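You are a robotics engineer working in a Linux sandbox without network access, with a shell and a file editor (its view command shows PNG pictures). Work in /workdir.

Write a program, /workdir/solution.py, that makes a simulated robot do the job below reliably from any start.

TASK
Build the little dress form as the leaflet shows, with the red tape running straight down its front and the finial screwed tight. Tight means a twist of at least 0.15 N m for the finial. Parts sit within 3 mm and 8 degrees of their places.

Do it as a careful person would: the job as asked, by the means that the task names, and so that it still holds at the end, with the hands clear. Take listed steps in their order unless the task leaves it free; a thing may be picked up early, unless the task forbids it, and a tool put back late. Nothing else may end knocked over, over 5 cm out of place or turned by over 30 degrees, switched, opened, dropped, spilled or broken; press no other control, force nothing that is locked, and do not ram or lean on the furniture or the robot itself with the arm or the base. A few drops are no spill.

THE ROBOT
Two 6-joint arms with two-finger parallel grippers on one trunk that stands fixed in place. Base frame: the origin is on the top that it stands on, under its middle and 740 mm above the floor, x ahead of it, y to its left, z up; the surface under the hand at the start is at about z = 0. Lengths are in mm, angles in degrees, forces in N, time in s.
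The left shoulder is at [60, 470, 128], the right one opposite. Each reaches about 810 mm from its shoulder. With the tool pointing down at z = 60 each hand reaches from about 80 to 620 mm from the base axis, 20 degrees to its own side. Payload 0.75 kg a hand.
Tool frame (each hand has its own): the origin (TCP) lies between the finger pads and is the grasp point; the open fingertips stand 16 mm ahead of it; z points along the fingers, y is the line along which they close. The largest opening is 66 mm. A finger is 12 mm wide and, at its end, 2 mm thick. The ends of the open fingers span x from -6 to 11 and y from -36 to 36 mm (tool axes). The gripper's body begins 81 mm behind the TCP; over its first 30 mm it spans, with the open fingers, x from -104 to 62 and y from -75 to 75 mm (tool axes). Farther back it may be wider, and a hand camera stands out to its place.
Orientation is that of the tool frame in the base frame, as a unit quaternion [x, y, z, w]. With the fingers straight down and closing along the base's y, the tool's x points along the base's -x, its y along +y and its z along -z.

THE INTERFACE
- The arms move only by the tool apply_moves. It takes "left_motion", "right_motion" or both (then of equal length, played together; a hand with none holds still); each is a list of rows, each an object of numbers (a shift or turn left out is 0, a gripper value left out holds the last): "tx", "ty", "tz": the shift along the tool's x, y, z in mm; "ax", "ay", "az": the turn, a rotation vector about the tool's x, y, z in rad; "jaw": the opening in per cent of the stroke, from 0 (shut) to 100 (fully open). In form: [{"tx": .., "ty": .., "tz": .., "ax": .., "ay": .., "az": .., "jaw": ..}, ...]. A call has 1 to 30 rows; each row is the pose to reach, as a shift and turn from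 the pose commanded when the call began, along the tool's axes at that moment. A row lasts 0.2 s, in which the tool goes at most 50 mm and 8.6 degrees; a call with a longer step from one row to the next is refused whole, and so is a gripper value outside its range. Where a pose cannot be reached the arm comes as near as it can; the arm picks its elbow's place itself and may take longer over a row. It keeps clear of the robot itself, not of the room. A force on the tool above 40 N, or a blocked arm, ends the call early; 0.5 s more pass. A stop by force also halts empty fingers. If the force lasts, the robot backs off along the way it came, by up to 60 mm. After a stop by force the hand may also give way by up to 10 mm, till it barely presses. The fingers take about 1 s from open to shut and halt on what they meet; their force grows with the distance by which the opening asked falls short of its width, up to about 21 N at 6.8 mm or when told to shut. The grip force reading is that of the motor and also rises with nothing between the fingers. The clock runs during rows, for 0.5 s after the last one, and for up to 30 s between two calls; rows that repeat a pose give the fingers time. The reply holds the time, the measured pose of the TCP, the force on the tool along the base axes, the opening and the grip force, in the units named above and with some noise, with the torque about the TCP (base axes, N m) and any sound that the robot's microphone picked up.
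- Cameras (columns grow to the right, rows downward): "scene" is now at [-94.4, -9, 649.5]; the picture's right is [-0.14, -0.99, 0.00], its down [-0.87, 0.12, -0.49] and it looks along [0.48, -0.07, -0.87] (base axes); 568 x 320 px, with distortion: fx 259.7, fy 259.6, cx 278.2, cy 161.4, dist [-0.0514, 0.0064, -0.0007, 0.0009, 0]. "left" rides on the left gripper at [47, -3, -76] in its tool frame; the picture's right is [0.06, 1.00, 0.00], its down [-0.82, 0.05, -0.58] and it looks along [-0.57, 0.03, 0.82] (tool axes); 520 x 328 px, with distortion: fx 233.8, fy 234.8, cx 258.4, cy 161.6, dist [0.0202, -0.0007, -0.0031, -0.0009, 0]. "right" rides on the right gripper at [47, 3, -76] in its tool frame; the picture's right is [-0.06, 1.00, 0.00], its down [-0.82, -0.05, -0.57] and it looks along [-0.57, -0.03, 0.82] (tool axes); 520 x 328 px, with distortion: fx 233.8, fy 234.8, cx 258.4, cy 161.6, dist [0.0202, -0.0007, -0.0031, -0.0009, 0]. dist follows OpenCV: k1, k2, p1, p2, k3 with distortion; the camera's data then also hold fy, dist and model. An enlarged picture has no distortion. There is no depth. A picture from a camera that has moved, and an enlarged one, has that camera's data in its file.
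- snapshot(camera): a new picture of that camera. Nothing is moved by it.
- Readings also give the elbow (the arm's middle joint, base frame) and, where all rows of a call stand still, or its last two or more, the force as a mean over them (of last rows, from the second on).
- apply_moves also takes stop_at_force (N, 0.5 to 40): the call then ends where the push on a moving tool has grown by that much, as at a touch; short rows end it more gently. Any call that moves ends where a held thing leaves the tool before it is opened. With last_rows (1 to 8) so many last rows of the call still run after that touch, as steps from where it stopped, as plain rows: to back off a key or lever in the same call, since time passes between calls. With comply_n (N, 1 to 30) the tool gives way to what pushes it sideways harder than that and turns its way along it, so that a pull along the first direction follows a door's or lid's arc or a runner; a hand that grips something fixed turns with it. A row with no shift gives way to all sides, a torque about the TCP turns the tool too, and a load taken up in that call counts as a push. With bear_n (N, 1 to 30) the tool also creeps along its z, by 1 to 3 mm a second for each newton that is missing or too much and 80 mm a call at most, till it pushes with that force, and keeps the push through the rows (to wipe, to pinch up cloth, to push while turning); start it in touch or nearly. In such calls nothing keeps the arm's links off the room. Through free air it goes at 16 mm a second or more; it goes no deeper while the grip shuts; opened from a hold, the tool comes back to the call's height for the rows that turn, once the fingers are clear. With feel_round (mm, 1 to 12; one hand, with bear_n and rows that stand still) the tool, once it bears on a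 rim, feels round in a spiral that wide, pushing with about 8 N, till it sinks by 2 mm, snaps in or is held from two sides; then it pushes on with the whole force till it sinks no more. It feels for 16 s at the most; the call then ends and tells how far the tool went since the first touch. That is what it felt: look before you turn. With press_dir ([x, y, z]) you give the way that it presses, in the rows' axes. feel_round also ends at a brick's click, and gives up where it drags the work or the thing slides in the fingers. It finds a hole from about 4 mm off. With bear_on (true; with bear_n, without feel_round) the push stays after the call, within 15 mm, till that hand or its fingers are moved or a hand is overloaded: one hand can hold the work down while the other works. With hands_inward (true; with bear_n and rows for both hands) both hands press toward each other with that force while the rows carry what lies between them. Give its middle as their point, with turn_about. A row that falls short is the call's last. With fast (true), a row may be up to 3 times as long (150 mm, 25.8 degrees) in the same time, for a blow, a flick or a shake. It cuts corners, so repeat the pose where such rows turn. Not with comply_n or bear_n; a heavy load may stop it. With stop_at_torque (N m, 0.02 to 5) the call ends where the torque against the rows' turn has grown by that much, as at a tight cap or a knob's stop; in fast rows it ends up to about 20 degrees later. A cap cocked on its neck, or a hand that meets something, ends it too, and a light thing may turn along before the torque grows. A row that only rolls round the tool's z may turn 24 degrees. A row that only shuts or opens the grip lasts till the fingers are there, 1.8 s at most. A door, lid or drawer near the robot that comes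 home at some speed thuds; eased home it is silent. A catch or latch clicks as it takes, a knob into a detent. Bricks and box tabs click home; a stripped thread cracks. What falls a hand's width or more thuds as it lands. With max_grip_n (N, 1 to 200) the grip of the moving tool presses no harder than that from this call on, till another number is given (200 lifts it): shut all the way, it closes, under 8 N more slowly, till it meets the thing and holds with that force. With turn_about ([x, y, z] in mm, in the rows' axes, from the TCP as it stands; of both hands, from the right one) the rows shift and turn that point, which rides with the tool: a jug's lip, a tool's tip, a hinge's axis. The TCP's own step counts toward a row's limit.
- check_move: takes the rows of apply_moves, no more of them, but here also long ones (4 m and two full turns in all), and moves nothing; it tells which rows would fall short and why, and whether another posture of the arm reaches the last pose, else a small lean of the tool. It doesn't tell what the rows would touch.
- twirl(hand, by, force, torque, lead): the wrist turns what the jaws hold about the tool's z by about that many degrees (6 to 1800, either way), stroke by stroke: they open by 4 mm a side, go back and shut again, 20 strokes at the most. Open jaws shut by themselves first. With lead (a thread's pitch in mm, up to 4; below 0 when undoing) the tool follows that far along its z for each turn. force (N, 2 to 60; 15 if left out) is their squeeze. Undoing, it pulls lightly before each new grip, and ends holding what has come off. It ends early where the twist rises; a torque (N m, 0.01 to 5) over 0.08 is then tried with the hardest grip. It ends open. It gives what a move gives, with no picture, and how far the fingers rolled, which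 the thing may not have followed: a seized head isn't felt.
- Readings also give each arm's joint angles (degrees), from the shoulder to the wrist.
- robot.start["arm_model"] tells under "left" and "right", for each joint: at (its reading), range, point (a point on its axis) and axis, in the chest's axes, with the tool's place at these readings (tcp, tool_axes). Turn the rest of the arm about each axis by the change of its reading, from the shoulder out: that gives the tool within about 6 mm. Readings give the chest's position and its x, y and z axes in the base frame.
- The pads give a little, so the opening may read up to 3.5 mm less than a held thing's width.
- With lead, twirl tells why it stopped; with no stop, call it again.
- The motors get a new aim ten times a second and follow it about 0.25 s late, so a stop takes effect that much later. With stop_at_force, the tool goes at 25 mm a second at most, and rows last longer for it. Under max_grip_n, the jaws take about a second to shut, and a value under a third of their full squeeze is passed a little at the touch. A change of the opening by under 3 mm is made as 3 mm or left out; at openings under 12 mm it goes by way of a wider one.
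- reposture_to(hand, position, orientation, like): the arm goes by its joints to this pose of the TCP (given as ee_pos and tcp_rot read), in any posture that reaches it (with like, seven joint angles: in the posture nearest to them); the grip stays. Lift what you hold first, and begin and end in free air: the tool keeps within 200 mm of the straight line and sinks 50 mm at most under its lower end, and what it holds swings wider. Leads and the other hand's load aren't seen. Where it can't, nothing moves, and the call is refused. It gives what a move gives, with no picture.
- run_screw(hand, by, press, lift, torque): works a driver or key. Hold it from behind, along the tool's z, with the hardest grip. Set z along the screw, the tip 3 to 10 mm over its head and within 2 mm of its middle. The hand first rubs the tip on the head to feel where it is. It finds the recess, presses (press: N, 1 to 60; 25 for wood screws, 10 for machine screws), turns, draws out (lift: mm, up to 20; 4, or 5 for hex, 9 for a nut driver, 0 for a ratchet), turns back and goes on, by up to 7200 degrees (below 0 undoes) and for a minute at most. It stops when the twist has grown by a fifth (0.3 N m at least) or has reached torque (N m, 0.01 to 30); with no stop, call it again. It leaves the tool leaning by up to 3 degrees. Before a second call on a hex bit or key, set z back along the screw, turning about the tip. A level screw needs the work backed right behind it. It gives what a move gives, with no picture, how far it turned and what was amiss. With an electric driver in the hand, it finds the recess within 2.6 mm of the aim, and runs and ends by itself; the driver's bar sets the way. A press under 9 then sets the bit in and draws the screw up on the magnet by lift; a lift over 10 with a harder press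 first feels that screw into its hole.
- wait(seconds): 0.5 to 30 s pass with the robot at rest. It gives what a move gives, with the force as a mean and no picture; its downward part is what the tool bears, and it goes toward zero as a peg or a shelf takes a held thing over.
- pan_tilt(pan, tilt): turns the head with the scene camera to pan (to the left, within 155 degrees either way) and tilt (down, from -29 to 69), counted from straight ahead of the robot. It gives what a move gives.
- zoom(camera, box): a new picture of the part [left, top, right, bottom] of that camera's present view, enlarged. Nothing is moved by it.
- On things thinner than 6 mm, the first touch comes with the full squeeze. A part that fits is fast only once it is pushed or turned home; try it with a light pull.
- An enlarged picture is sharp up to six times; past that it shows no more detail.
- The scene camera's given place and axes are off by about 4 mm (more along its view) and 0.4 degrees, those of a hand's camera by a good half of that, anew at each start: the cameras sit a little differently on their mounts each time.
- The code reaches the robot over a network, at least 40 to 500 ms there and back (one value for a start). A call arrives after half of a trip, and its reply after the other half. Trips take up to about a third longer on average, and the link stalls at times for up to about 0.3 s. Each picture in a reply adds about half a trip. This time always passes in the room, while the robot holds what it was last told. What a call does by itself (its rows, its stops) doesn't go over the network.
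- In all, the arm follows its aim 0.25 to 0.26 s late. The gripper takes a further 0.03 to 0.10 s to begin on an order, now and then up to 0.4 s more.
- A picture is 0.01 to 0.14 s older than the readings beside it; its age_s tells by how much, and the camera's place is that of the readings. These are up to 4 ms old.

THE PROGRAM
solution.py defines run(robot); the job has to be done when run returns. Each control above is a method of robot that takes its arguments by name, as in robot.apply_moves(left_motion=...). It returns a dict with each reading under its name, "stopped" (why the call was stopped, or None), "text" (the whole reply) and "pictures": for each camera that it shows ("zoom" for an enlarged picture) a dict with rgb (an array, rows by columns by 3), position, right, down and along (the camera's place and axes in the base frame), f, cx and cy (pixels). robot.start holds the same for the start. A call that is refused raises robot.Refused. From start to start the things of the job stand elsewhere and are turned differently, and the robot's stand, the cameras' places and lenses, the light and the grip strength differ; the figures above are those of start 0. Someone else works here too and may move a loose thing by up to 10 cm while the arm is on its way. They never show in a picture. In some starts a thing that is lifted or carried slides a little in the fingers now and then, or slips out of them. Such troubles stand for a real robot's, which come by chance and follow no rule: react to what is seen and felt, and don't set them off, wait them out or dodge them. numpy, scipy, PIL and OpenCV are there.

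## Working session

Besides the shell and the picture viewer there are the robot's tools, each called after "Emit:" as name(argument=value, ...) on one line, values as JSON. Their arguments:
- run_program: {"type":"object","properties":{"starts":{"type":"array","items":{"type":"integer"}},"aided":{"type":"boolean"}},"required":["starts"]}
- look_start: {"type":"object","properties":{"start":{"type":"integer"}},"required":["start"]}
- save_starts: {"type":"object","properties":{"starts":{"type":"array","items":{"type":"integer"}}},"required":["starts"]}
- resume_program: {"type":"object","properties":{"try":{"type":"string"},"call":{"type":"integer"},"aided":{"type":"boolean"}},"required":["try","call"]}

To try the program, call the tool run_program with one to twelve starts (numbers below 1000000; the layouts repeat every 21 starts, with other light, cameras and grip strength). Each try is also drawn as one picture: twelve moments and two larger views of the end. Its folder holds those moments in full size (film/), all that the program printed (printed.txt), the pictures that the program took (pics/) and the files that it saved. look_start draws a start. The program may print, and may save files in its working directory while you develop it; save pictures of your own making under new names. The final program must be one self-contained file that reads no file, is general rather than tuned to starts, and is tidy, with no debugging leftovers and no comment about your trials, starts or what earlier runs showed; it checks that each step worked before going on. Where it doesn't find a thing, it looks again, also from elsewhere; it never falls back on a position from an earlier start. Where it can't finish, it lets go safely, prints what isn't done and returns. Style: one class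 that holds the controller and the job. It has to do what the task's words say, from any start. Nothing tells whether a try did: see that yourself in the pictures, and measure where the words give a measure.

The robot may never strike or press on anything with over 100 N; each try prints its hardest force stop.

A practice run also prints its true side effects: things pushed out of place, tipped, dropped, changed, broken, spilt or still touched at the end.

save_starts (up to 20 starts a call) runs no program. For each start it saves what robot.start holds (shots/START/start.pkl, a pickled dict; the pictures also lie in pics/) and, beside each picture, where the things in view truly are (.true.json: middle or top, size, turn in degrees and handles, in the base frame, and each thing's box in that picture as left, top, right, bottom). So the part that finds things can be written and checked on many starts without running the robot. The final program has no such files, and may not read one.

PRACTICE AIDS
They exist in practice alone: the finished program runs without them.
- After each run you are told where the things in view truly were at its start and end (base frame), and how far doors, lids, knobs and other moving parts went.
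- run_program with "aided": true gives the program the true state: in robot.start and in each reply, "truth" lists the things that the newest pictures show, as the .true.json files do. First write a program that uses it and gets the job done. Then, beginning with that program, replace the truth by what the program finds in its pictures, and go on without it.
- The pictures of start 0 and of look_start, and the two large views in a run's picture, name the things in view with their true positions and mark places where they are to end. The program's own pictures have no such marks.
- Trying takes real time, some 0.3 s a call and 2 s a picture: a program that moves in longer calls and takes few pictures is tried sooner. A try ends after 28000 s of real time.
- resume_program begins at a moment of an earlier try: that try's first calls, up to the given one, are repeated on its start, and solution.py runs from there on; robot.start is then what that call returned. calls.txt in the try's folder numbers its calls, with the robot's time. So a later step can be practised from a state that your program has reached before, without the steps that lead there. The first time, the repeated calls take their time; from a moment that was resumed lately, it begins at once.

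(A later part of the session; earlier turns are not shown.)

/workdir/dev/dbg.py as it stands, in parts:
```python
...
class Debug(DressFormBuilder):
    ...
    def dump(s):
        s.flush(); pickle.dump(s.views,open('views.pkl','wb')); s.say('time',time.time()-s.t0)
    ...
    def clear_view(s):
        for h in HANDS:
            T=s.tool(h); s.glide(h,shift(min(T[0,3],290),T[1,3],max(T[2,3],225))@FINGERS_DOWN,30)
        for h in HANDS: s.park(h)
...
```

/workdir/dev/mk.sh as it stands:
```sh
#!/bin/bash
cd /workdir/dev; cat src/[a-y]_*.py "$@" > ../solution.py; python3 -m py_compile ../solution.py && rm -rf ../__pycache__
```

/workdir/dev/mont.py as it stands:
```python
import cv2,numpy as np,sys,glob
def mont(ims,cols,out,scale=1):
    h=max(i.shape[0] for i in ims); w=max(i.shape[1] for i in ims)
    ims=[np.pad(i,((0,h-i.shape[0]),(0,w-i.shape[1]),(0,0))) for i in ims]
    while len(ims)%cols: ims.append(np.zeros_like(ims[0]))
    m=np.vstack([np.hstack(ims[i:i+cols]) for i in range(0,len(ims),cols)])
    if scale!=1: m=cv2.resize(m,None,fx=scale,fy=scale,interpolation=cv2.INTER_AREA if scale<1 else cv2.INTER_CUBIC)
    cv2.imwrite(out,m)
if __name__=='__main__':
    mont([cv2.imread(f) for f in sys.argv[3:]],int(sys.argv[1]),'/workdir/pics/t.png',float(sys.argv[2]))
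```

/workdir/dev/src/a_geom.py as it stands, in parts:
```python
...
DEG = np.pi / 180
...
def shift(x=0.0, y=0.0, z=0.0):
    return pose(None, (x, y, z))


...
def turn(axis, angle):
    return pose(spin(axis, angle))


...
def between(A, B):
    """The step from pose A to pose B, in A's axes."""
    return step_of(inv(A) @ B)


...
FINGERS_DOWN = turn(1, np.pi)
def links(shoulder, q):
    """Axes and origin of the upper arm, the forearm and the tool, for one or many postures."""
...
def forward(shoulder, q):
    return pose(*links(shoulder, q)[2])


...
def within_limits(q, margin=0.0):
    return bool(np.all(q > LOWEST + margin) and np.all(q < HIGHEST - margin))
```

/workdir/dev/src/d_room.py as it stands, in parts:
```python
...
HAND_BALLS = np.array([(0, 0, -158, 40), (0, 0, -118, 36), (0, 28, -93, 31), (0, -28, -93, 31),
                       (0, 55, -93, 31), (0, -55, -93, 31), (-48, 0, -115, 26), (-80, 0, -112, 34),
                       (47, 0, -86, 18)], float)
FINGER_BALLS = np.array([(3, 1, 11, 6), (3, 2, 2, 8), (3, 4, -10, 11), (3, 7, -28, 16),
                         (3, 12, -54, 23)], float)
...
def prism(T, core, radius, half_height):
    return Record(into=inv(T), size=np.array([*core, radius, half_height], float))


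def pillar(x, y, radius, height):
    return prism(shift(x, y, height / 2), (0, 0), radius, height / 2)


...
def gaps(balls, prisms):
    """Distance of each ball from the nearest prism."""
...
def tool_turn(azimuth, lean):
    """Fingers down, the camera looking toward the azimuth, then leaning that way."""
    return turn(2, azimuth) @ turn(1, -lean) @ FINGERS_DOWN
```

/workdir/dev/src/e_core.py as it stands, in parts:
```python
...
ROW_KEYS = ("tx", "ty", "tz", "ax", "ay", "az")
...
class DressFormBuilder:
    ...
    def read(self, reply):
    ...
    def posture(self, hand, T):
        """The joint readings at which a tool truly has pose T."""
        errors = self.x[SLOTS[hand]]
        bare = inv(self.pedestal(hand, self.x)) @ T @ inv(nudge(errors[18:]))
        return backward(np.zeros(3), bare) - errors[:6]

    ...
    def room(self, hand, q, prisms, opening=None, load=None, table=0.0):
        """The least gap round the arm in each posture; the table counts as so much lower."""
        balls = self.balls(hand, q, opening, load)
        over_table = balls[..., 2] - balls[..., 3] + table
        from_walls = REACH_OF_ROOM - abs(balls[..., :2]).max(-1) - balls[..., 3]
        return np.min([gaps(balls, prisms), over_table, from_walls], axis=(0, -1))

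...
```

Emit:
run_program(starts=[0], aided=true)

```text
start 0: the program crashed; ended at 1 s after 1 calls; force stops 0; side effects: none; picture: runs/011_start0/film.png
truly, at the start (base frame, mm): turned column middle [98.0, 118.0, 32.0], turned 6.0 degrees; hem plate middle [25.0, -260.0, 14.0], turned 99.0 degrees; hip section middle [240.0, 124.0, 30.0], turned 7.0 degrees; waist section middle [247.0, -175.0, 26.0], turned 16.0 degrees; bust section middle [216.0, 306.0, 25.0], turned -85.0 degrees; shoulder section middle [116.0, -304.0, 33.0], turned -76.0 degrees; neck piece middle [21.0, -84.0, 9.0], turned -30.0 degrees; neck cap middle [41.0, 171.0, 5.0], turned 60.0 degrees; finial middle [103.0, 314.0, 15.0], turned 65.0 degrees; iron foot middle [180.0, 0.0, 17.0], turned -90.0 degrees; leaflet middle [483.0, 284.0, 133.0], turned -93.0 degrees
truly, at the end (base frame, mm): turned column middle [98.0, 118.0, 32.0], turned 6.0 degrees; hem plate middle [25.0, -260.0, 14.0], turned 99.0 degrees; hip section middle [240.0, 124.0, 30.0], turned 7.0 degrees; waist section middle [247.0, -175.0, 26.0], turned 16.0 degrees; bust section middle [216.0, 306.0, 25.0], turned -85.0 degrees; shoulder section middle [116.0, -304.0, 33.0], turned -76.0 degrees; neck piece middle [21.0, -84.0, 9.0], turned -30.0 degrees; neck cap middle [41.0, 171.0, 5.0], turned 60.0 degrees; finial middle [103.0, 314.0, 15.0], turned 65.0 degrees; iron foot middle [180.0, 0.0, 17.0], turned -90.0 degrees; leaflet middle [483.0, 284.0, 133.0], turned -93.0 degrees
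Traceback (most recent call last):
  File "solution.py", line 965, in run
    try: work(s)
         ~~~~^^^
  File "solution.py", line 968, in work
    s.from_truth()
    ~~~~~~~~~~~~^^
  File "solution.py", line 951, in from_truth
    s.clear_view(); s.aim_head(0,68); s.aim_head(0,55)
    ~~~~~~~~~~~~^^
  File "solution.py", line 948, in clear_view
    T=s.tool(h); s.glide(h,shift(min(T[0,3],290),T[1,3],max(T[2,3],225))@FINGERS_DOWN,30)
                 ~~~~~~~^^^^^^^^^^^^^^^^^^^^^^^^^^^^^^^^^^^^^^^^^^^^^^^^^^^^^^^^^^^^^^^^^
  File "solution.py", line 833, in glide
    raise Setback("a pose is out of reach")
<run_path>.Setback: a pose is out of reach
```

```bash
cd /workdir; cat runs/011_start0/log.txt | cut -c1-260
```

```text
[1] time 0.4297671318054199
```

```bash
cd /workdir/dev; python3 - <<'EOF'
s=open('dbg.py').read()
s=s.replace("shift(min(T[0,3],290),T[1,3],max(T[2,3],225))","shift(min(T[0,3],290),np.sign(s.arms[h].shoulder[1])*max(np.sign(s.arms[h].shoulder[1])*T[1,3],150),max(T[2,3],230))")
open('dbg.py','w').write(s)
EOF
./mk.sh dbg.py e7.py
```

```text
(no output)
```

Emit:
run_program(starts=[0], aided=true)

```text
start 0: the program crashed; ended at 11 s after 8 calls; force stops 0; side effects: none; picture: runs/012_start0/film.png
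truly, at the start (base frame, mm): turned column middle [98.0, 118.0, 32.0], turned 6.0 degrees; hem plate middle [25.0, -260.0, 14.0], turned 99.0 degrees; hip section middle [240.0, 124.0, 30.0], turned 7.0 degrees; waist section middle [247.0, -175.0, 26.0], turned 16.0 degrees; bust section middle [216.0, 306.0, 25.0], turned -85.0 degrees; shoulder section middle [116.0, -304.0, 33.0], turned -76.0 degrees; neck piece middle [21.0, -84.0, 9.0], turned -30.0 degrees; neck cap middle [41.0, 171.0, 5.0], turned 60.0 degrees; finial middle [103.0, 314.0, 15.0], turned 65.0 degrees; iron foot middle [180.0, 0.0, 17.0], turned -90.0 degrees; leaflet middle [483.0, 284.0, 133.0], turned -93.0 degrees
truly, at the end (base frame, mm): turned column middle [98.0, 118.0, 32.0], turned 6.0 degrees; hem plate middle [25.0, -260.0, 14.0], turned 99.0 degrees; hip section middle [240.0, 124.0, 30.0], turned 7.0 degrees; waist section middle [247.0, -175.0, 26.0], turned 16.0 degrees; bust section middle [216.0, 306.0, 25.0], turned -85.0 degrees; shoulder section middle [116.0, -304.0, 33.0], turned -76.0 degrees; neck piece middle [21.0, -84.0, 9.0], turned -30.0 degrees; neck cap middle [41.0, 171.0, 5.0], turned 60.0 degrees; finial middle [103.0, 314.0, 15.0], turned 65.0 degrees; leaflet middle [483.0, 284.0, 133.0], turned -93.0 degrees
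Traceback (most recent call last):
  File "solution.py", line 965, in run
    try: work(s)
         ~~~~^^^
  File "solution.py", line 968, in work
    s.from_truth()
    ~~~~~~~~~~~~^^
  File "solution.py", line 959, in from_truth
    s.tag=name; s.look_from_head(s.place(name)[:3,3]+[0,0,20],160 if name=='foot' else 110,[name])
                ~~~~~~~~~~~~~~~~^^^^^^^^^^^^^^^^^^^^^^^^^^^^^^^^^^^^^^^^^^^^^^^^^^^^^^^^^^^^^^^^^^
  File "solution.py", line 696, in look_from_head
    if self.scene_box(point, width) is None:
       ~~~~~~~~~~~~~~^^^^^^^^^^^^^^
  File "solution.py", line 676, in scene_box
    k1, k2 = (lens.get("dist") or (0, 0))[:2]
              ^^^^^^^^^^^^^^^^^^^^^^^^^^
ValueError: The truth value of an array with more than one element is ambiguous. Use a.any() or a.all()
```

```bash
cd /workdir; cat runs/012_start0/log.txt | cut -c1-260
```

```text
[8] view 0 scene  
[8] view 1 scene  
[8] time 6.741303205490112
```

```bash
cd /workdir/dev; sed -i 's/k1, k2 = (lens.get("dist") or (0, 0))\[:2\]/k1, k2 = lens.get("dist", (0, 0))[:2]/' src/e_core.py; ./mk.sh dbg.py e7.py
cat > smoke.py <<'EOF'
"""kinematic stand-in for the robot that replays still pictures: catches plain errors only"""
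import pickle,sys,os,json,glob,numpy as np,cv2,runpy
from scipy.spatial.transform import Rotation as Rot
st=int(sys.argv[1]); S=pickle.load(open(f'/workdir/shots/{st}/start.pkl','rb'))
tr=[]
for f in glob.glob(f'/workdir/shots/{st}/pics/*.true.json'):
    t=json.load(open(f)); tr+=t if isinstance(t,list) else t.get('things',[])
S['truth']=tr
class R:
    start=S; Refused=Exception
    def __init__(s): s.r=dict(S)
    def apply_moves(s,**k):
        for h in('left','right'):
            if h+'_motion' in k:
                w=k[h+'_motion'][-1]; A=Rot.from_quat(s.r[h+'_tcp_rot'])
                s.r[h+'_ee_pos']=s.r[h+'_ee_pos']+A.apply([w['tx'],w['ty'],w['tz']]); s.r[h+'_tcp_rot']=(A*Rot.from_rotvec([w['ax'],w['ay'],w['az']])).as_quat()
        return dict(s.r)
    def pan_tilt(s,**k): return dict(s.r)
    def wait(s,**k): return dict(s.r)
    def snapshot(s,camera): return {'pictures':{camera:S['pictures'][camera]}}
    def zoom(s,camera,box): return {'pictures':{'zoom':S['pictures'][camera]}}
os.makedirs('/tmp/smoke',exist_ok=True); os.chdir('/tmp/smoke')
runpy.run_path('/workdir/solution.py')['run'](R())
EOF
python3 smoke.py 0 2>&1 | tail -8; cut -c1-200 /tmp/smoke/log.txt | head -30
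```

```text
    try: work(s)
         ~~~~^^^
  File "/workdir/solution.py", line 970, in work
    s.tag='cal'; s.calibrate(h); s.park(h)
                 ~~~~~~~~~~~^^^
  File "/workdir/solution.py", line 897, in calibrate
    raise Setback(f"the {hand} hand's camera does not make out the parts")
<run_path>.Setback: the left hand's camera does not make out the parts
[8] view 0 scene  
[9] view 1 scene  
[10] view 2 scene foot foot:0.90/67/1
[11] view 3 scene column column:0.83/20/1
[12] view 4 scene hem hem:0.94/34/1
[13] view 5 scene hip hip:0.93/36/1
[14] view 6 scene waist waist:0.90/32/3
[15] view 7 scene bust bust:0.82/32/2
[16] view 8 scene shoulder shoulder:0.79/23/13
[17] view 9 scene neck 
[18] view 10 scene cap 
[20] view 11 scene finial 
[22] view 12 left cal foot:0.29/51/inf shoulder:0.53/16/inf hem:0.53/21/inf waist:0.35/21/inf column:0.15/16/inf
[24] view 13 left cal foot:0.38/53/inf shoulder:0.48/15/inf hem:0.56/22/14 hip:0.02/2/inf column:0.38/9/inf cap:0.32/12/inf neck:0.34/10/inf
[27] view 14 left cal foot:0.43/27/inf hip:0.35/20/inf bust:0.40/14/inf column:0.56/10/inf cap:0.15/6/inf finial:0.37/17/inf neck:0.58/22/8
[29] view 15 left cal foot:0.18/40/inf hip:0.22/17/inf bust:0.16/7/inf
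[31] view 16 left cal foot:0.14/33/inf hip:0.23/19/inf bust:0.58/32/61
[33] view 17 left cal foot:0.13/35/inf hip:0.26/17/inf waist:0.30/19/inf column:0.37/41/inf cap:0.40/15/inf
[35] view 18 left cal foot:0.13/23/inf hip:0.17/10/inf waist:0.18/18/inf column:0.17/17/inf cap:0.23/10/inf finial:0.43/8/inf
[37] view 19 left cal foot:0.15/30/inf hip:0.25/20/inf bust:0.33/16/inf
[39] view 20 left cal foot:0.12/30/inf hip:0.28/25/inf bust:0.28/16/inf
[41] view 21 left cal foot:0.17/40/inf hip:0.28/23/inf bust:0.36/18/inf
[43] view 22 left cal foot:0.08/25/inf hip:0.24/17/inf column:0.44/32/inf cap:0.34/16/inf
[45] view 23 left cal foot:0.15/34/inf hip:0.24/22/inf bust:0.50/27/inf column:0.14/10/inf
[47] view 24 left cal foot:0.16/36/inf hip:0.24/18/inf bust:0.14/6/inf
[47] view 25 left cal foot:0.12/33/inf hip:0.16/15/inf bust:0.52/25/inf
[47] time 6.602836847305298
```

Emit:
run_program(starts=[0], aided=true)

```text
start 0: the program crashed; ended at 225 s after 121 calls; force stops 1, the hardest at 44 N; side effects: none; picture: runs/013_start0/film.png
truly, at the start (base frame, mm): turned column middle [98.0, 118.0, 32.0], turned 6.0 degrees; hem plate middle [25.0, -260.0, 14.0], turned 99.0 degrees; hip section middle [240.0, 124.0, 30.0], turned 7.0 degrees; waist section middle [247.0, -175.0, 26.0], turned 16.0 degrees; bust section middle [216.0, 306.0, 25.0], turned -85.0 degrees; shoulder section middle [116.0, -304.0, 33.0], turned -76.0 degrees; neck piece middle [21.0, -84.0, 9.0], turned -30.0 degrees; neck cap middle [41.0, 171.0, 5.0], turned 60.0 degrees; finial middle [103.0, 314.0, 15.0], turned 65.0 degrees; iron foot middle [180.0, 0.0, 17.0], turned -90.0 degrees; leaflet middle [483.0, 284.0, 133.0], turned -93.0 degrees
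truly, at the end (base frame, mm): turned column middle [97.0, 117.0, 32.0], turned 6.0 degrees; hip section middle [241.0, 124.0, 30.0], turned 7.0 degrees; waist section middle [247.0, -175.0, 26.0], turned 16.0 degrees; bust section middle [216.0, 306.0, 25.0], turned -85.0 degrees; shoulder section middle [116.0, -304.0, 33.0], turned -76.0 degrees; neck piece middle [21.0, -84.0, 9.0], turned -30.0 degrees; neck cap middle [41.0, 171.0, 5.0], turned 60.0 degrees; finial middle [103.0, 314.0, 15.0], turned 65.0 degrees; iron foot middle [180.0, 0.0, 17.0], turned -90.0 degrees; leaflet middle [483.0, 284.0, 133.0], turned -93.0 degrees
Traceback (most recent call last):
  File "solution.py", line 965, in run
    try: work(s)
         ~~~~^^^
  File "solution.py", line 997, in work
    s.travel(h,best); s.loosen(SLOTS[name],spread(1.5,1,2,3)); s.look(h,[name]); s.say('shown',deg6(between(inv(G),s.grip_pose(name))),s.arms[h].opening,s.est(name),s.told(name))
    ~~~~~~~~^^^^^^^^
  File "solution.py", line 825, in travel
    self.run_joints(hand, np.linspace(self.arms[hand].q, q, 60)[1:], 30 if self.arms[hand].load else 42)
    ~~~~~~~~~~~~~~~^^^^^^^^^^^^^^^^^^^^^^^^^^^^^^^^^^^^^^^^^^^^^^^^^^^^^^^^^^^^^^^^^^^^^^^^^^^^^^^^^^^^^
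  File "solution.py", line 809, in run_joints
    raise Setback(f"the {hand} arm was stopped: {stopped}")
<run_path>.Setback: the left arm was stopped: stopped in row 13 (left hand): the force on the tool passed its limit at 44 N (the readings are from after the stop); the commanded pose is now the measured one
```

```bash
cd /workdir; cat runs/013_start0/log.txt | cut -c1-260
```

```text
[8] view 0 scene  
[9] view 1 scene  
[10] view 2 scene foot foot:0.86/318/1
[11] view 3 scene column column:0.89/200/0
[12] view 4 scene hem hem:0.89/174/2
[13] view 5 scene hip hip:0.82/174/2
[14] view 6 scene waist waist:0.93/183/4
[15] view 7 scene bust bust:0.83/165/1
[16] view 8 scene shoulder shoulder:0.85/120/2
[17] view 9 scene neck neck:0.91/88/1
[18] view 10 scene cap cap:0.90/91/0
[20] view 11 scene finial finial:0.85/72/0
[22] view 12 left cal foot:0.90/176/1 shoulder:0.97/33/1 hem:0.89/40/4 waist:0.92/53/6
[25] view 13 left cal foot:0.88/26/1 hip:0.92/56/7 bust:0.79/39/3 column:0.90/80/1 cap:0.98/52/2 finial:0.86/44/3 neck:0.63/23/11
[28] view 14 left cal foot:0.84/187/3 hip:0.94/87/3 bust:0.93/45/19 column:0.90/47/2 finial:1.00/21/4
[30] view 15 left cal foot:0.87/108/4 hip:0.89/42/12 bust:0.85/89/6 column:0.92/76/5 cap:1.00/25/3 neck:0.97/39/9
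[32] view 16 left cal foot:0.79/161/3 shoulder:0.93/26/1 hem:0.86/49/5 waist:0.86/77/15
[34] view 17 left cal hip:0.92/71/7 bust:0.91/70/2 column:0.95/58/6 cap:1.00/32/0 finial:0.95/22/4
[35] left [ 0.22  0.29 -0.83  0.21 -1.19 -0.08] [-8.9 -2.5 -1.3 -0.3  0.1  0. ] [ 0.8  2.9  1.1  0.2  0.  -0. ] [ 0. -0. -0.  0. -0.  0.]
[35] left [0.51 0.24 0.21 0.12 0.21 0.35] [2.  1.2 1.7 0.2 0.1 0.5] [0.5 0.7 0.7 0.1 0.2 0.3] [0.7 0.7 0.7 0.2 0.2 0.2]
[37] view 18 left cal foot:0.89/186/2 hip:0.86/127/6 waist:0.83/45/2 neck:0.47/28/inf
[40] view 19 right cal foot:0.85/157/3 hip:0.95/46/1 bust:0.85/38/3 column:0.89/51/4 neck:0.95/44/4
[43] view 20 right cal foot:0.86/133/5 shoulder:0.70/51/10 hem:0.96/46/2 waist:0.92/58/10
[46] view 21 right cal foot:0.76/194/1 hip:0.72/70/9 waist:0.76/56/8 neck:0.71/28/4
[48] view 22 right cal foot:0.95/81/3 shoulder:0.89/29/5 hem:0.98/119/2 waist:0.82/92/2 column:0.70/20/58 neck:0.95/20/3
[51] view 23 right cal foot:0.80/158/1 hem:0.94/57/6 column:0.86/90/0 cap:1.00/45/3 neck:1.00/23/4
[53] view 24 right cal foot:0.91/82/3 shoulder:0.88/78/8 waist:0.92/74/4
[54] right [ 1.07  0.18  0.38 -3.88 -2.05  1.37] [-4.5  3.2  1.1 -0.2 -0.4  0.2] [-1.5 -1.3 -0.6 -0.   0.1  0.1] [-0.  0. -0.  0. -0.  0.]
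[54] right [0.5  0.23 0.17 0.1  0.18 0.35] [2.1 1.1 1.4 0.2 0.1 0.5] [0.5 0.8 0.7 0.1 0.2 0.2] [0.7 0.7 0.7 0.2 0.2 0.2]
[54] foot (array([180.1,   0.2,  16.7]), np.float64(-90.0), np.float64(0.1)) ([180.0, 0.0, 17.0], -90.0, 0)
[54] column (array([ 97.8, 118.3,  31.4]), np.float64(5.8), np.float64(0.0)) ([98.0, 118.0, 32.0], 6.0, 0)
[54] hem (array([  24.7, -260.9,   13.5]), np.float64(98.9), np.float64(0.0)) ([25.0, -260.0, 14.0], 99.0, 0)
[54] hip (array([240.7, 124.4,  29.4]), np.float64(7.4), np.float64(0.1)) ([240.0, 124.0, 30.0], 7.0, 0)
[54] waist (array([ 247.6, -175.4,   25.4]), np.float64(16.4), np.float64(0.1)) ([247.0, -175.0, 26.0], 16.0, 0)
[54] bust (array([216.5, 306.2,  24.5]), np.float64(-85.7), np.float64(0.0)) ([216.0, 306.0, 25.0], -85.0, 0)
[54] shoulder (array([ 116. , -305.2,   33. ]), np.float64(-76.1), np.float64(0.1)) ([116.0, -304.0, 33.0], -76.0, 0)
[54] neck (array([ 20.9, -84.1,   9. ]), np.float64(-30.0), np.float64(0.0)) ([21.0, -84.0, 9.0], -30.0, 0)
[54] cap (array([ 41.1, 171.4,   4.5]), np.float64(60.0), np.float64(0.0)) ([41.0, 171.0, 5.0], 60.0, 0)
[54] finial (array([103.2, 314.2,  14.6]), np.float64(64.8), np.float64(0.0)) ([103.0, 314.0, 15.0], 65.0, 0)
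[56] view 25 right cal foot:0.92/199/2 hip:0.93/59/4 bust:0.87/32/1 waist:0.86/22/4
[58] view 26 left column column:0.97/86/8
[61] view 27 left column column:0.88/112/1
[61] settled True [ 0.   0.3  0.3 -0.1 -0.   0. ] [0.1, -0.1, 3.2]
[62] shut time_s: 122.2
left_ee_pos: [105.5, 128.7, 66.8]
left_tcp_rot: [-0.05, 0.999, 0.018, 0.002]
left_force: [-0.3, -1.6, 3.1]
left_mean force: [0.02, -1.38, 3.44]
left_moment: [0.18, -0.01, -0.01]
left_opening: 10.8
left_grasp_force: 21.1
left_joint angles: [82.6, 6.5, 0.0, 114.1, -0.4, 61.4, 88.4]
left_elbow: [71.9, 377.8, 418.9]
right_ee_pos: [260.0, -466.8, 298.1]
right_tcp_rot: [-0.019, 0.998, 0.054, -0.012]
right_force: [0.3, -0.2, -4.0]
right_mean force: [0.6, 0.15, -4.45]
right_moment: [-0.05, -0.2, -0.01]
right_opening: 66.0
right_grasp_force: 0.0
right_joint angles: [-5.1, -27.3, 0.0, 102.8, 6.2, 106.4, -5.7]
right_elbow: [-23.9, -462.9, 421.9]
left joints allow a turn about the tool's z of: [260.0, -80.0]
chest position: [-0.0, -0.2, 128.1]
chest axes: [[1.0, 0.0, 0.0], [0.0, 1.0, 0.0], [0.0, 0.0, 1.0]]
head pan, tilt: [-0.1, 55.0]
[63] view 28 left column column:0.91/147/1
[63] in hand [ 0.8  0.4  0.6  0.5 -0.1  0.1]
[65] view 29 left column column:0.78/78/0
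[65] lifted [ 0.8  0.1  0.4  0.3 -0.1  0. ] 10.8 (array([ 95.3, 119.3, 116.8]), np.float64(5.5), np.float64(0.7)) ([95.0, 119.0, 117.0], 6.0, 1)
[65] [-38.4    9.6  114.65 -98.49 126.19 -94.81]
[68] view 30 left column column:0.87/80/0
[68] shown [ 0.4  0.   0.4  0.3  0.4 -0.2] 10.8 (array([136.7, 152.7, 351.2]), np.float64(151.5), np.float64(114.3)) ([136.0, 153.0, 350.0], 151.0, 114)
[70] view 31 left column column:0.84/86/0
[71] view 32 scene column 
[78] view 33 scene column column:0.94/228/1
[78] back (array([ 97.2, 117.2,  31.6]), np.float64(5.7), np.float64(0.7)) ([97.0, 117.0, 32.0], 6.0, 0)
[81] view 34 left column column:0.94/93/0
[83] view 35 left hip hip:0.95/115/4
[86] view 36 left hip hip:0.91/129/1
[86] settled True [ 0.5  0.3 -0.1  0.   0.1  0.1] [-1.6, 1.7, 2.1]
[87] shut time_s: 168.0
left_ee_pos: [245.1, 131.9, 64.0]
left_tcp_rot: [-0.062, 0.998, 0.016, -0.006]
left_force: [1.5, 0.1, 2.4]
left_mean force: [-0.74, 1.81, 1.56]
left_moment: [0.27, 0.09, -0.04]
left_opening: 11.2
left_grasp_force: 21.0
left_joint angles: [61.4, 13.5, 0.0, 104.8, -0.2, 63.6, 68.5]
left_elbow: [120.9, 358.0, 406.1]
right_ee_pos: [260.0, -466.8, 298.2]
right_tcp_rot: [-0.019, 0.998, 0.054, -0.012]
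right_force: [0.1, -0.4, -4.5]
right_mean force: [0.77, 0.19, -3.99]
right_moment: [-0.08, -0.24, 0.0]
right_opening: 66.0
right_grasp_force: 0.0
right_joint angles: [-5.1, -27.3, 0.0, 102.8, 6.2, 106.4, -5.7]
right_elbow: [-23.9, -462.9, 421.9]
left joints allow a turn about the tool's z of: [240.0, -100.0]
chest position: [-0.0, -0.2, 128.1]
chest axes: [[1.0, 0.0, 0.0], [0.0, 1.0, 0.0], [0.0, 0.0, 1.0]]
head pan, tilt: [27.5, 50.3]
[88] view 37 left hip hip:0.92/147/3
[88] in hand [ 0.8  0.5  1.   0.3 -0.4  2. ]
[90] view 38 left hip hip:0.92/75/0
[90] lifted [ 1.  -0.   2.  -0.4 -0.9  1.5] 11.2 (array([238.1, 123.5, 114.3]), np.float64(8.3), np.float64(0.8)) ([238.0, 123.0, 114.0], 7.0, 0)
[90] [-38.3    9.42 114.82 -98.6  126.03 -65.01]
[92] view 39 left hip hip:0.79/61/1
[92] shown [ 0.5 -0.3  1.1 -0.3  0.   0.2] 11.2 (array([140.5, 156.8, 350.9]), np.float64(-150.5), np.float64(114.3)) ([139.0, 156.0, 350.0], -151.0, 114)
[94] view 40 left hip hip:0.87/80/1
[95] view 41 scene hip 
[101] view 42 scene hip hip:0.89/102/2
[101] back (array([240.6, 124.5,  30.4]), np.float64(7.6), np.float64(0.9)) ([241.0, 124.0, 30.0], 7.0, 0)
[104] view 43 left hip hip:0.93/118/0
[106] view 44 left finial finial:0.88/42/1
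[116] view 45 left finial finial:0.86/53/2
[116] settled False [  0.3  -0.4 -34.2   0.7   0.8   0.1] [0.6, -0.4, 4.2]
[117] shut time_s: 218.5
left_ee_pos: [106.1, 324.0, 53.6]
left_tcp_rot: [0.845, 0.535, 0.008, -0.026]
left_force: [0.8, -1.5, 4.5]
left_mean force: [0.49, -0.85, 3.55]
left_moment: [0.19, 0.08, 0.06]
left_opening: 0.0
left_grasp_force: 15.0
left_joint angles: [72.6, -27.2, 0.0, 151.4, -0.2, 58.8, -42.7]
left_elbow: [35.1, 550.0, 422.0]
right_ee_pos: [260.0, -466.8, 298.4]
right_tcp_rot: [-0.019, 0.998, 0.054, -0.011]
right_force: [1.5, 0.3, -3.7]
right_mean force: [0.61, 0.25, -3.65]
right_moment: [-0.05, -0.2, -0.03]
right_opening: 66.0
right_grasp_force: 0.0
right_joint angles: [-5.1, -27.3, 0.0, 102.8, 6.2, 106.5, -5.7]
right_elbow: [-23.9, -462.9, 421.9]
left joints allow a turn about the tool's z of: [130.0, -210.0]
chest position: [-0.0, -0.2, 128.1]
chest axes: [[1.0, 0.0, 0.0], [0.0, 1.0, 0.0], [0.0, 0.0, 1.0]]
head pan, tilt: [27.5, 51.8]
[118] view 46 left finial finial:0.91/58/2
[118] in hand [ -1.6  -2.1 -33.1  -2.3   1.1  -0. ]
[120] view 47 left finial finial:0.97/41/1
[120] lifted [ -1.6  -2.1 -33.1  -2.3   1.1  -0. ] 0.0 (array([118.6, 260.5, -24.7]), np.float64(64.4), np.float64(1.9)) ([103.0, 314.0, 15.0], 65.0, 0)
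[120] [-38.34   9.4  114.92 -98.64 125.91  55.05]
[121] view 48 left finial finial:0.03/1/inf
[121] time 141.44450664520264
```

```bash
cd /workdir; python3 - <<'EOF'
import pickle,cv2,numpy as np
V=pickle.load(open('runs/013_start0/views.pkl','rb'))
for i in (33,42,28,37): cv2.imwrite(f'/tmp/u{i}.png',V[i].rgb[:,:,::-1])
EOF
python3 dev/mont.py 2 1.4 /tmp/u33.png /tmp/u42.png /tmp/u28.png /tmp/u37.png; sed -n '104,122p' runs/013_start0/calls.txt | cut -c1-330
```

```text
104 205.6 s snapshot
105 207.3 s apply_moves
106 207.4 s snapshot
107 208.5 s apply_moves
108 209.5 s apply_moves
109 210.5 s apply_moves
110 211.5 s apply_moves
111 212.5 s apply_moves
112 213.5 s apply_moves
113 214.5 s apply_moves
114 215.5 s apply_moves
115 216.5 s apply_moves
116 216.6 s snapshot
117 218.5 s apply_moves
118 218.6 s snapshot
119 221.5 s apply_moves
120 221.6 s snapshot
121 225.0 s apply_moves
```

View /workdir/pics/t.png

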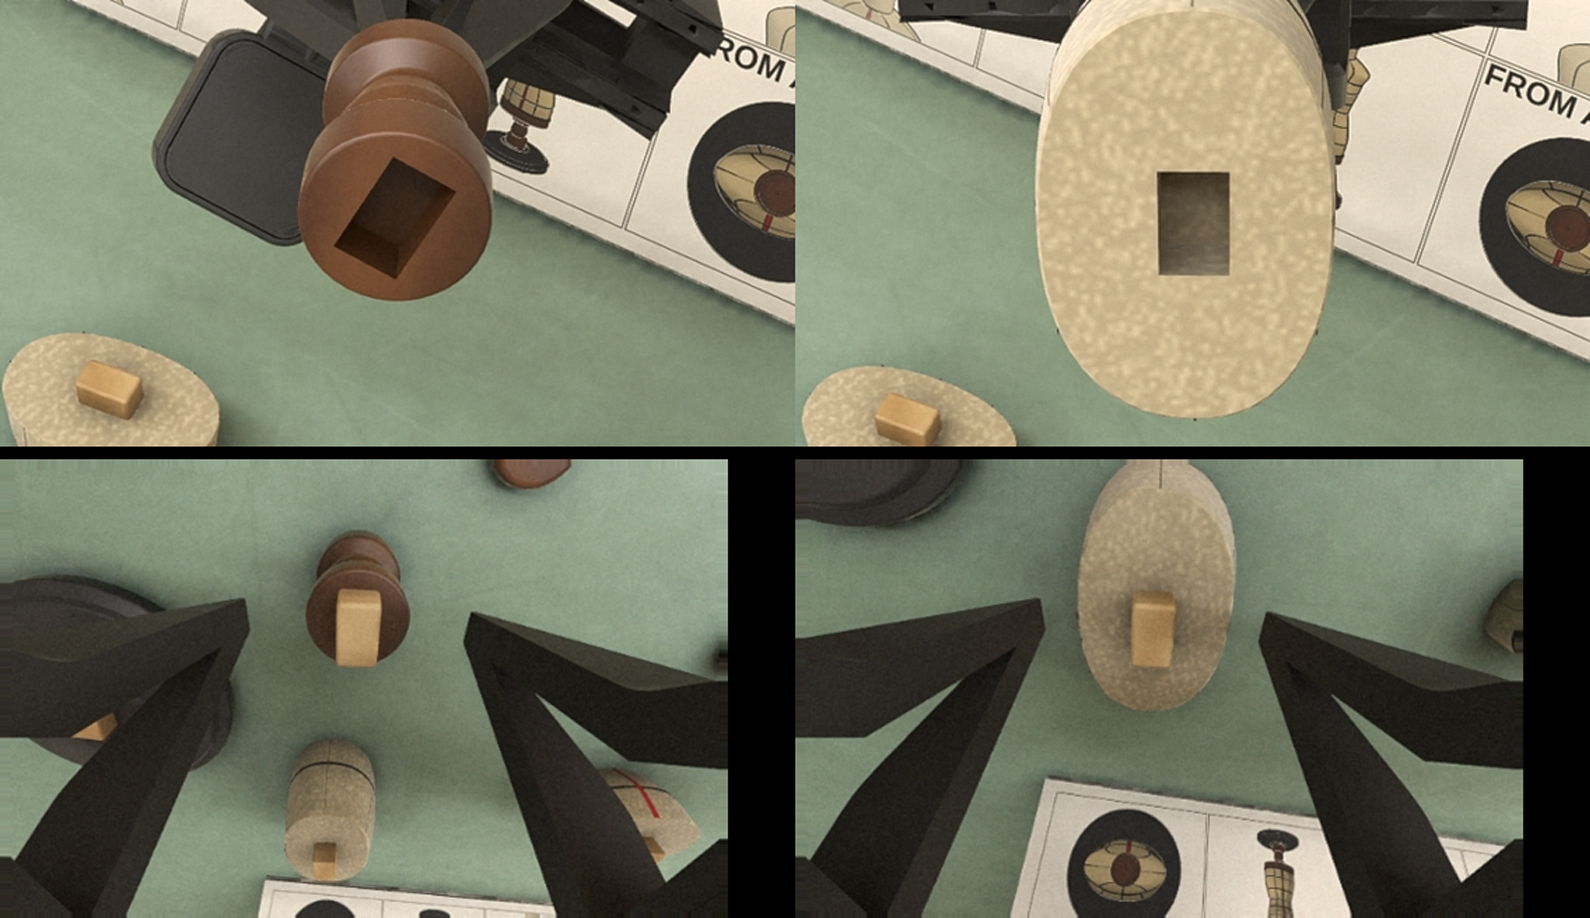

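```bash
cd /workdir/dev; cat > e8.py <<'EOF'
def run(robot):
    s=Debug(robot); s.clear_view(); h='left'; arm=s.arms[h]
    def chk(Ts):
        o=forward(arm.shoulder,arm.command)
        r=robot.check_move(**{h+'_motion':[dict(zip(ROW_KEYS,between(o,T).tolist())) for T in Ts]}); return r
    r=chk([shift(106,324,z)@tool_turn(-115*DEG,0) for z in (150,100,60,50,40,30,20)]); print(r)
    out=[]; rng=np.random.default_rng(0); t0=time.time()
    while len(out)<260:
        c=(60,470) if len(out)<110 else (0,0)
        a=rng.uniform(-2.6,0.3) if c[0] else rng.uniform(-1.2,2.2); d=rng.uniform(125,200) if c[0] else rng.uniform(70,150)
        p=(c[0]+d*np.cos(a),c[1]+d*np.sin(a),rng.choice([20,20,50,70])); az=rng.uniform(-np.pi,np.pi); le=rng.uniform(-25,25)*DEG
        T=shift(*p)@tool_turn(az,le); q=s.posture(h,T)
        if not within_limits(q): continue
        gap=s.room(h,q,s.furniture,table=50)
        if not -12<gap<35: continue
        T1=shift(200,250,200)@tool_turn(-q[5]+s.posture(h,shift(200,250,200)@FINGERS_DOWN)[5],0)
        Tm=forward(arm.shoulder,(arm.q+s.posture(h,T1))/2)
        r=chk([Tm,T1,shift(z=60)@T,T]); out.append((q,gap,r['text']))
    print(time.time()-t0); pickle.dump(out,open('chk.pkl','wb'))
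    print(s.x.sum())
EOF
./mk.sh dbg.py e8.py
```

```text
(no output)
```

Emit:
run_program(starts=[0], aided=true)

```text
start 0: the program ran to its end; ended at 33 s after 265 calls; force stops 0; side effects: none; picture: runs/014_start0/film.png
truly, at the start (base frame, mm): turned column middle [98.0, 118.0, 32.0], turned 6.0 degrees; hem plate middle [25.0, -260.0, 14.0], turned 99.0 degrees; hip section middle [240.0, 124.0, 30.0], turned 7.0 degrees; waist section middle [247.0, -175.0, 26.0], turned 16.0 degrees; bust section middle [216.0, 306.0, 25.0], turned -85.0 degrees; shoulder section middle [116.0, -304.0, 33.0], turned -76.0 degrees; neck piece middle [21.0, -84.0, 9.0], turned -30.0 degrees; neck cap middle [41.0, 171.0, 5.0], turned 60.0 degrees; finial middle [103.0, 314.0, 15.0], turned 65.0 degrees; iron foot middle [180.0, 0.0, 17.0], turned -90.0 degrees; leaflet middle [483.0, 284.0, 133.0], turned -93.0 degrees
truly, at the end (base frame, mm): turned column middle [98.0, 118.0, 32.0], turned 6.0 degrees; hem plate middle [25.0, -260.0, 14.0], turned 99.0 degrees; hip section middle [240.0, 124.0, 30.0], turned 7.0 degrees; waist section middle [247.0, -175.0, 26.0], turned 16.0 degrees; bust section middle [216.0, 306.0, 25.0], turned -85.0 degrees; shoulder section middle [116.0, -304.0, 33.0], turned -76.0 degrees; neck piece middle [21.0, -84.0, 9.0], turned -30.0 degrees; neck cap middle [41.0, 171.0, 5.0], turned 60.0 degrees; finial middle [103.0, 314.0, 15.0], turned 65.0 degrees; leaflet middle [483.0, 284.0, 133.0], turned -93.0 degrees
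{'stopped': None, 'text': "left hand would fall short: row 5, 6, 7 (row 5: the arm would meet the robot's body; short by 12.0 mm and 0.0 degrees; no clear posture reaches the last pose from here; it does with the tool turned by [6.0, 14.0, 0.0] degrees about the base axes)", 'left hand would fall short': "row 5, 6, 7 (row 5: the arm would meet the robot's body; short by 12.0 mm and 0.0 degrees; no clear posture reaches the last pose from here; it does with the tool turned by [6.0, 14.0, 0.0] degrees about the base axes)", 'truth': [{'name': 'turned column', 'centre': [98.0, 118.0, 32.0], 'size': [34.0, 34.0, 63.0], 'yaw': 6.0, 'tilt': 0, 'foot_top_z': [0.0, 63.0]}, {'name': 'hem plate', 'centre': [25.0, -260.0, 14.0], 'size': [88.0, 58.0, 27.0], 'yaw': 99.0, 'tilt': 0, 'foot_top_z': [0.0, 27.0]}, {'name': 'hip section', 'centre': [240.0, 124.0, 30.0], 'size': [84.0, 54.0, 59.0], 'yaw': 7.0, 'tilt': 0, 'foot_top_z': [0.0, 59.0]}, {'name': 'waist section', 'centre': [247.0, -175.0, 26.0], 'size': [71.0, 47.0, 51.0], 'yaw': 16.0, 'tilt': 0, 'foot_top_z': [0.0, 51.0]}, {'name': 'bust section', 'centre': [216.0, 306.0, 25.0], 'size': [78.0, 51.0, 49.0], 'yaw': -85.0, 'tilt': 0, 'foot_top_z': [0.0, 49.0]}, {'name': 'shoulder section', 'centre': [116.0, -304.0, 33.0], 'size': [89.0, 48.0, 66.0], 'yaw': -76.0, 'tilt': 0, 'foot_top_z': [0.0, 66.0]}, {'name': 'neck piece', 'centre': [21.0, -84.0, 9.0], 'size': [26.0, 26.0, 18.0], 'yaw': -30.0, 'tilt': 0, 'foot_top_z': [0.0, 18.0]}, {'name': 'neck cap', 'centre': [41.0, 171.0, 5.0], 'size': [32.0, 32.0, 9.0], 'yaw': 60.0, 'tilt': 0, 'foot_top_z': [0.0, 9.0]}, {'name': 'finial', 'centre': [103.0, 314.0, 15.0], 'size': [27.0, 27.0, 29.0], 'yaw': 65.0, 'tilt': 0, 'foot_top_z': [0.0, 29.0]}, {'name': 'leaflet', 'centre': [483.0, 284.0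, 133.0], 'size': [420.0, 193.0, 265.0], 'yaw': -93.0, 'tilt': 0, 'foot_top_z': [0.0, 265.0]}], 'pictures': {}}
27.723561763763428
0.0
```

```bash
cd /workdir; python3 - <<'EOF'
import pickle,re,collections,numpy as np
O=pickle.load(open('runs/014_start0/chk.pkl','rb'))
C=collections.Counter(re.sub(r'[-\d.]+','#',t) for q,g,t in O)
for k,v in C.most_common(8): print(v,k)
for part in (O[:110],O[110:]):
  print(' '.join('%d%s'%(g,'' if 'every row' in t else 'X') for q,g,t in sorted(part,key=lambda o:o[1])))
EOF
```

```text
112 every row is in reach
50 left hand would fall short: row # (row #: the arm would meet the robot's body; short by # mm and # degrees; no clear posture reaches the last pose from here; it does with the tool turned by [#, #, #] degrees about the base axes)
21 left hand would fall short: row #, #, # (row #: joint # at its end (# is at the shoulder); short by # mm and # degrees; another posture of the arm reaches the last pose)
17 left hand would fall short: row # (row #: the arm would meet the robot's body; short by # mm and # degrees; no clear posture reaches the last pose from here)
12 left hand would fall short: row #, # (row #: joint # at its end (# is at the shoulder); short by # mm and # degrees; another posture of the arm reaches the last pose)
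10 left hand would fall short: row #, #, # (row #: joint # at its end (# is at the shoulder); short by # mm and # degrees; no clear posture reaches the last pose from here; it does with the tool turned by [#, #, #] degrees about the base axes)
8 left hand would fall short: row #, # (row #: the arm would meet the robot's body; short by # mm and # degrees; no clear posture reaches the last pose from here; it does with the tool turned by [#, #, #] degrees about the base axes)
8 left hand would fall short: row #, # (row #: joint # at its end (# is at the shoulder); short by # mm and # degrees; no clear posture reaches the last pose from here; it does with the tool turned by [#, #, #] degrees about the base axes)
-11X -7X -6X -6X -4X -4X -1 0X 0X 1X 2X 2X 2X 2X 3X 3X 4X 4X 4X 4X 4X 5X 6X 6X 7X 7X 7X 8X 8X 8X 10X 10X 10X 10X 10X 11X 11X 11X 11X 13X 13X 13X 13X 14X 14X 14X 15X 15X 15X 15X 15X 15 16X 16X 16X 16 16X 16X 16X 17X 17 17X 18X 19X 19X 19 19X 19X 20X 20X 20X 20 21X 21 21X 22 22X 23X 23X 23X 23 24X 24 24X 24X 24X 25X 25X 25X 26X 26X 28X 28 29X 29 29X 29X 29 30X 30X 30 30X 32 32 33 33 34 34 34 34
-11X -11X -11X -11X -11X -10X -10X -10 -10X -10 -10X -10X -10X -9X -9 -8X -8X -7X -7X -7X -7X -6X -4X -4 -4X -3X -3X -3X -3X -3 -3 -3 -1 -1 -1 -1 -1X -1X -1 0 0 0 0 0 0 0 0X 0X 0X 1 1X 1X 1 2X 2X 2X 2 3 4X 4X 5 5X 5 5X 5X 5 6X 6 6 6 6 6 7 7 7X 8 9 9X 9 9 9X 10X 10X 11X 11 11 12 12 13X 13 13 13 13X 13 14 14 15 15 15 16 16 16X 17 18 18 18 18X 19 19 19 19 20 20 20 20 20 21 21X 21X 21 22X 22X 23X 23 23 24 24 24 25 25 26 26X 27 27X 28 28 28 28 30X 31 31 32 32 33X 33 34 34 34 34 34
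```

```bash
cd /workdir/dev; cat > s1.py <<'EOF'
import pickle,re
exec(''.join(open('src/'+f).read() for f in ('a_geom.py','b_shapes.py','c_vision.py','d_room.py')))
from scipy.optimize import differential_evolution
O=pickle.load(open('../runs/014_start0/chk.pkl','rb'))
S=np.array([60,470,128.])
def balls(q):
    f=FINGER_BALLS+[0,33,0,0]; R,p=links(S,q)[2]; B=np.vstack([HAND_BALLS,f,f*[1,-1,1,1]])
    return np.c_[B[:,:3]@R.T+p,B[:,3]]
for part,mk,bd in ((O[:110],lambda x:[pillar(60,470,x[0],x[1]),pillar(60,470,x[2],x[3])],[(100,150),(20,70),(60,130),(80,260)]),
                (O[110:],lambda x:[pillar(0,0,x[0],x[1]),pillar(0,0,x[2],x[3]),prism(shift(-80,0,370)@turn(1,-16.5*DEG),(0,0),x[4],300)],[(35,80),(30,80),(20,70),(80,160),(10,50)])):
    D=[(q,'every' not in t) for q,g,t in part if 'joint' not in t]
    B=np.array([balls(q) for q,_ in D]); y=np.array([b for _,b in D])
    def f(x):
        g=gaps(B,mk(x)).min(1); return np.log1p(np.exp(np.where(y,g,-g)/2)).sum()
    r=differential_evolution(f,bd,seed=0,tol=1e-3); g=gaps(B,mk(r.x)).min(1)
    print(r.x.round(),r.fun,len(y),y.sum()); print(np.sort(g[y])[-8:].round(),np.sort(g[~y])[:8].round())
EOF
python3 s1.py
```

```text
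[127.  36. 107.  88.] 77.81973227074616 88 66
[-0.  4.  4.  4.  6.  8. 33. 39.] [-8. -7. -6. -5. -4. -4. -4. -4.]
[54. 42. 34. 85. 18.] 24.854794060952493 111 21
[-2. -2. -0.  1.  4.  4.  8.  9.] [-2. -1.  0.  0.  0.  1.  1.  1.]
```

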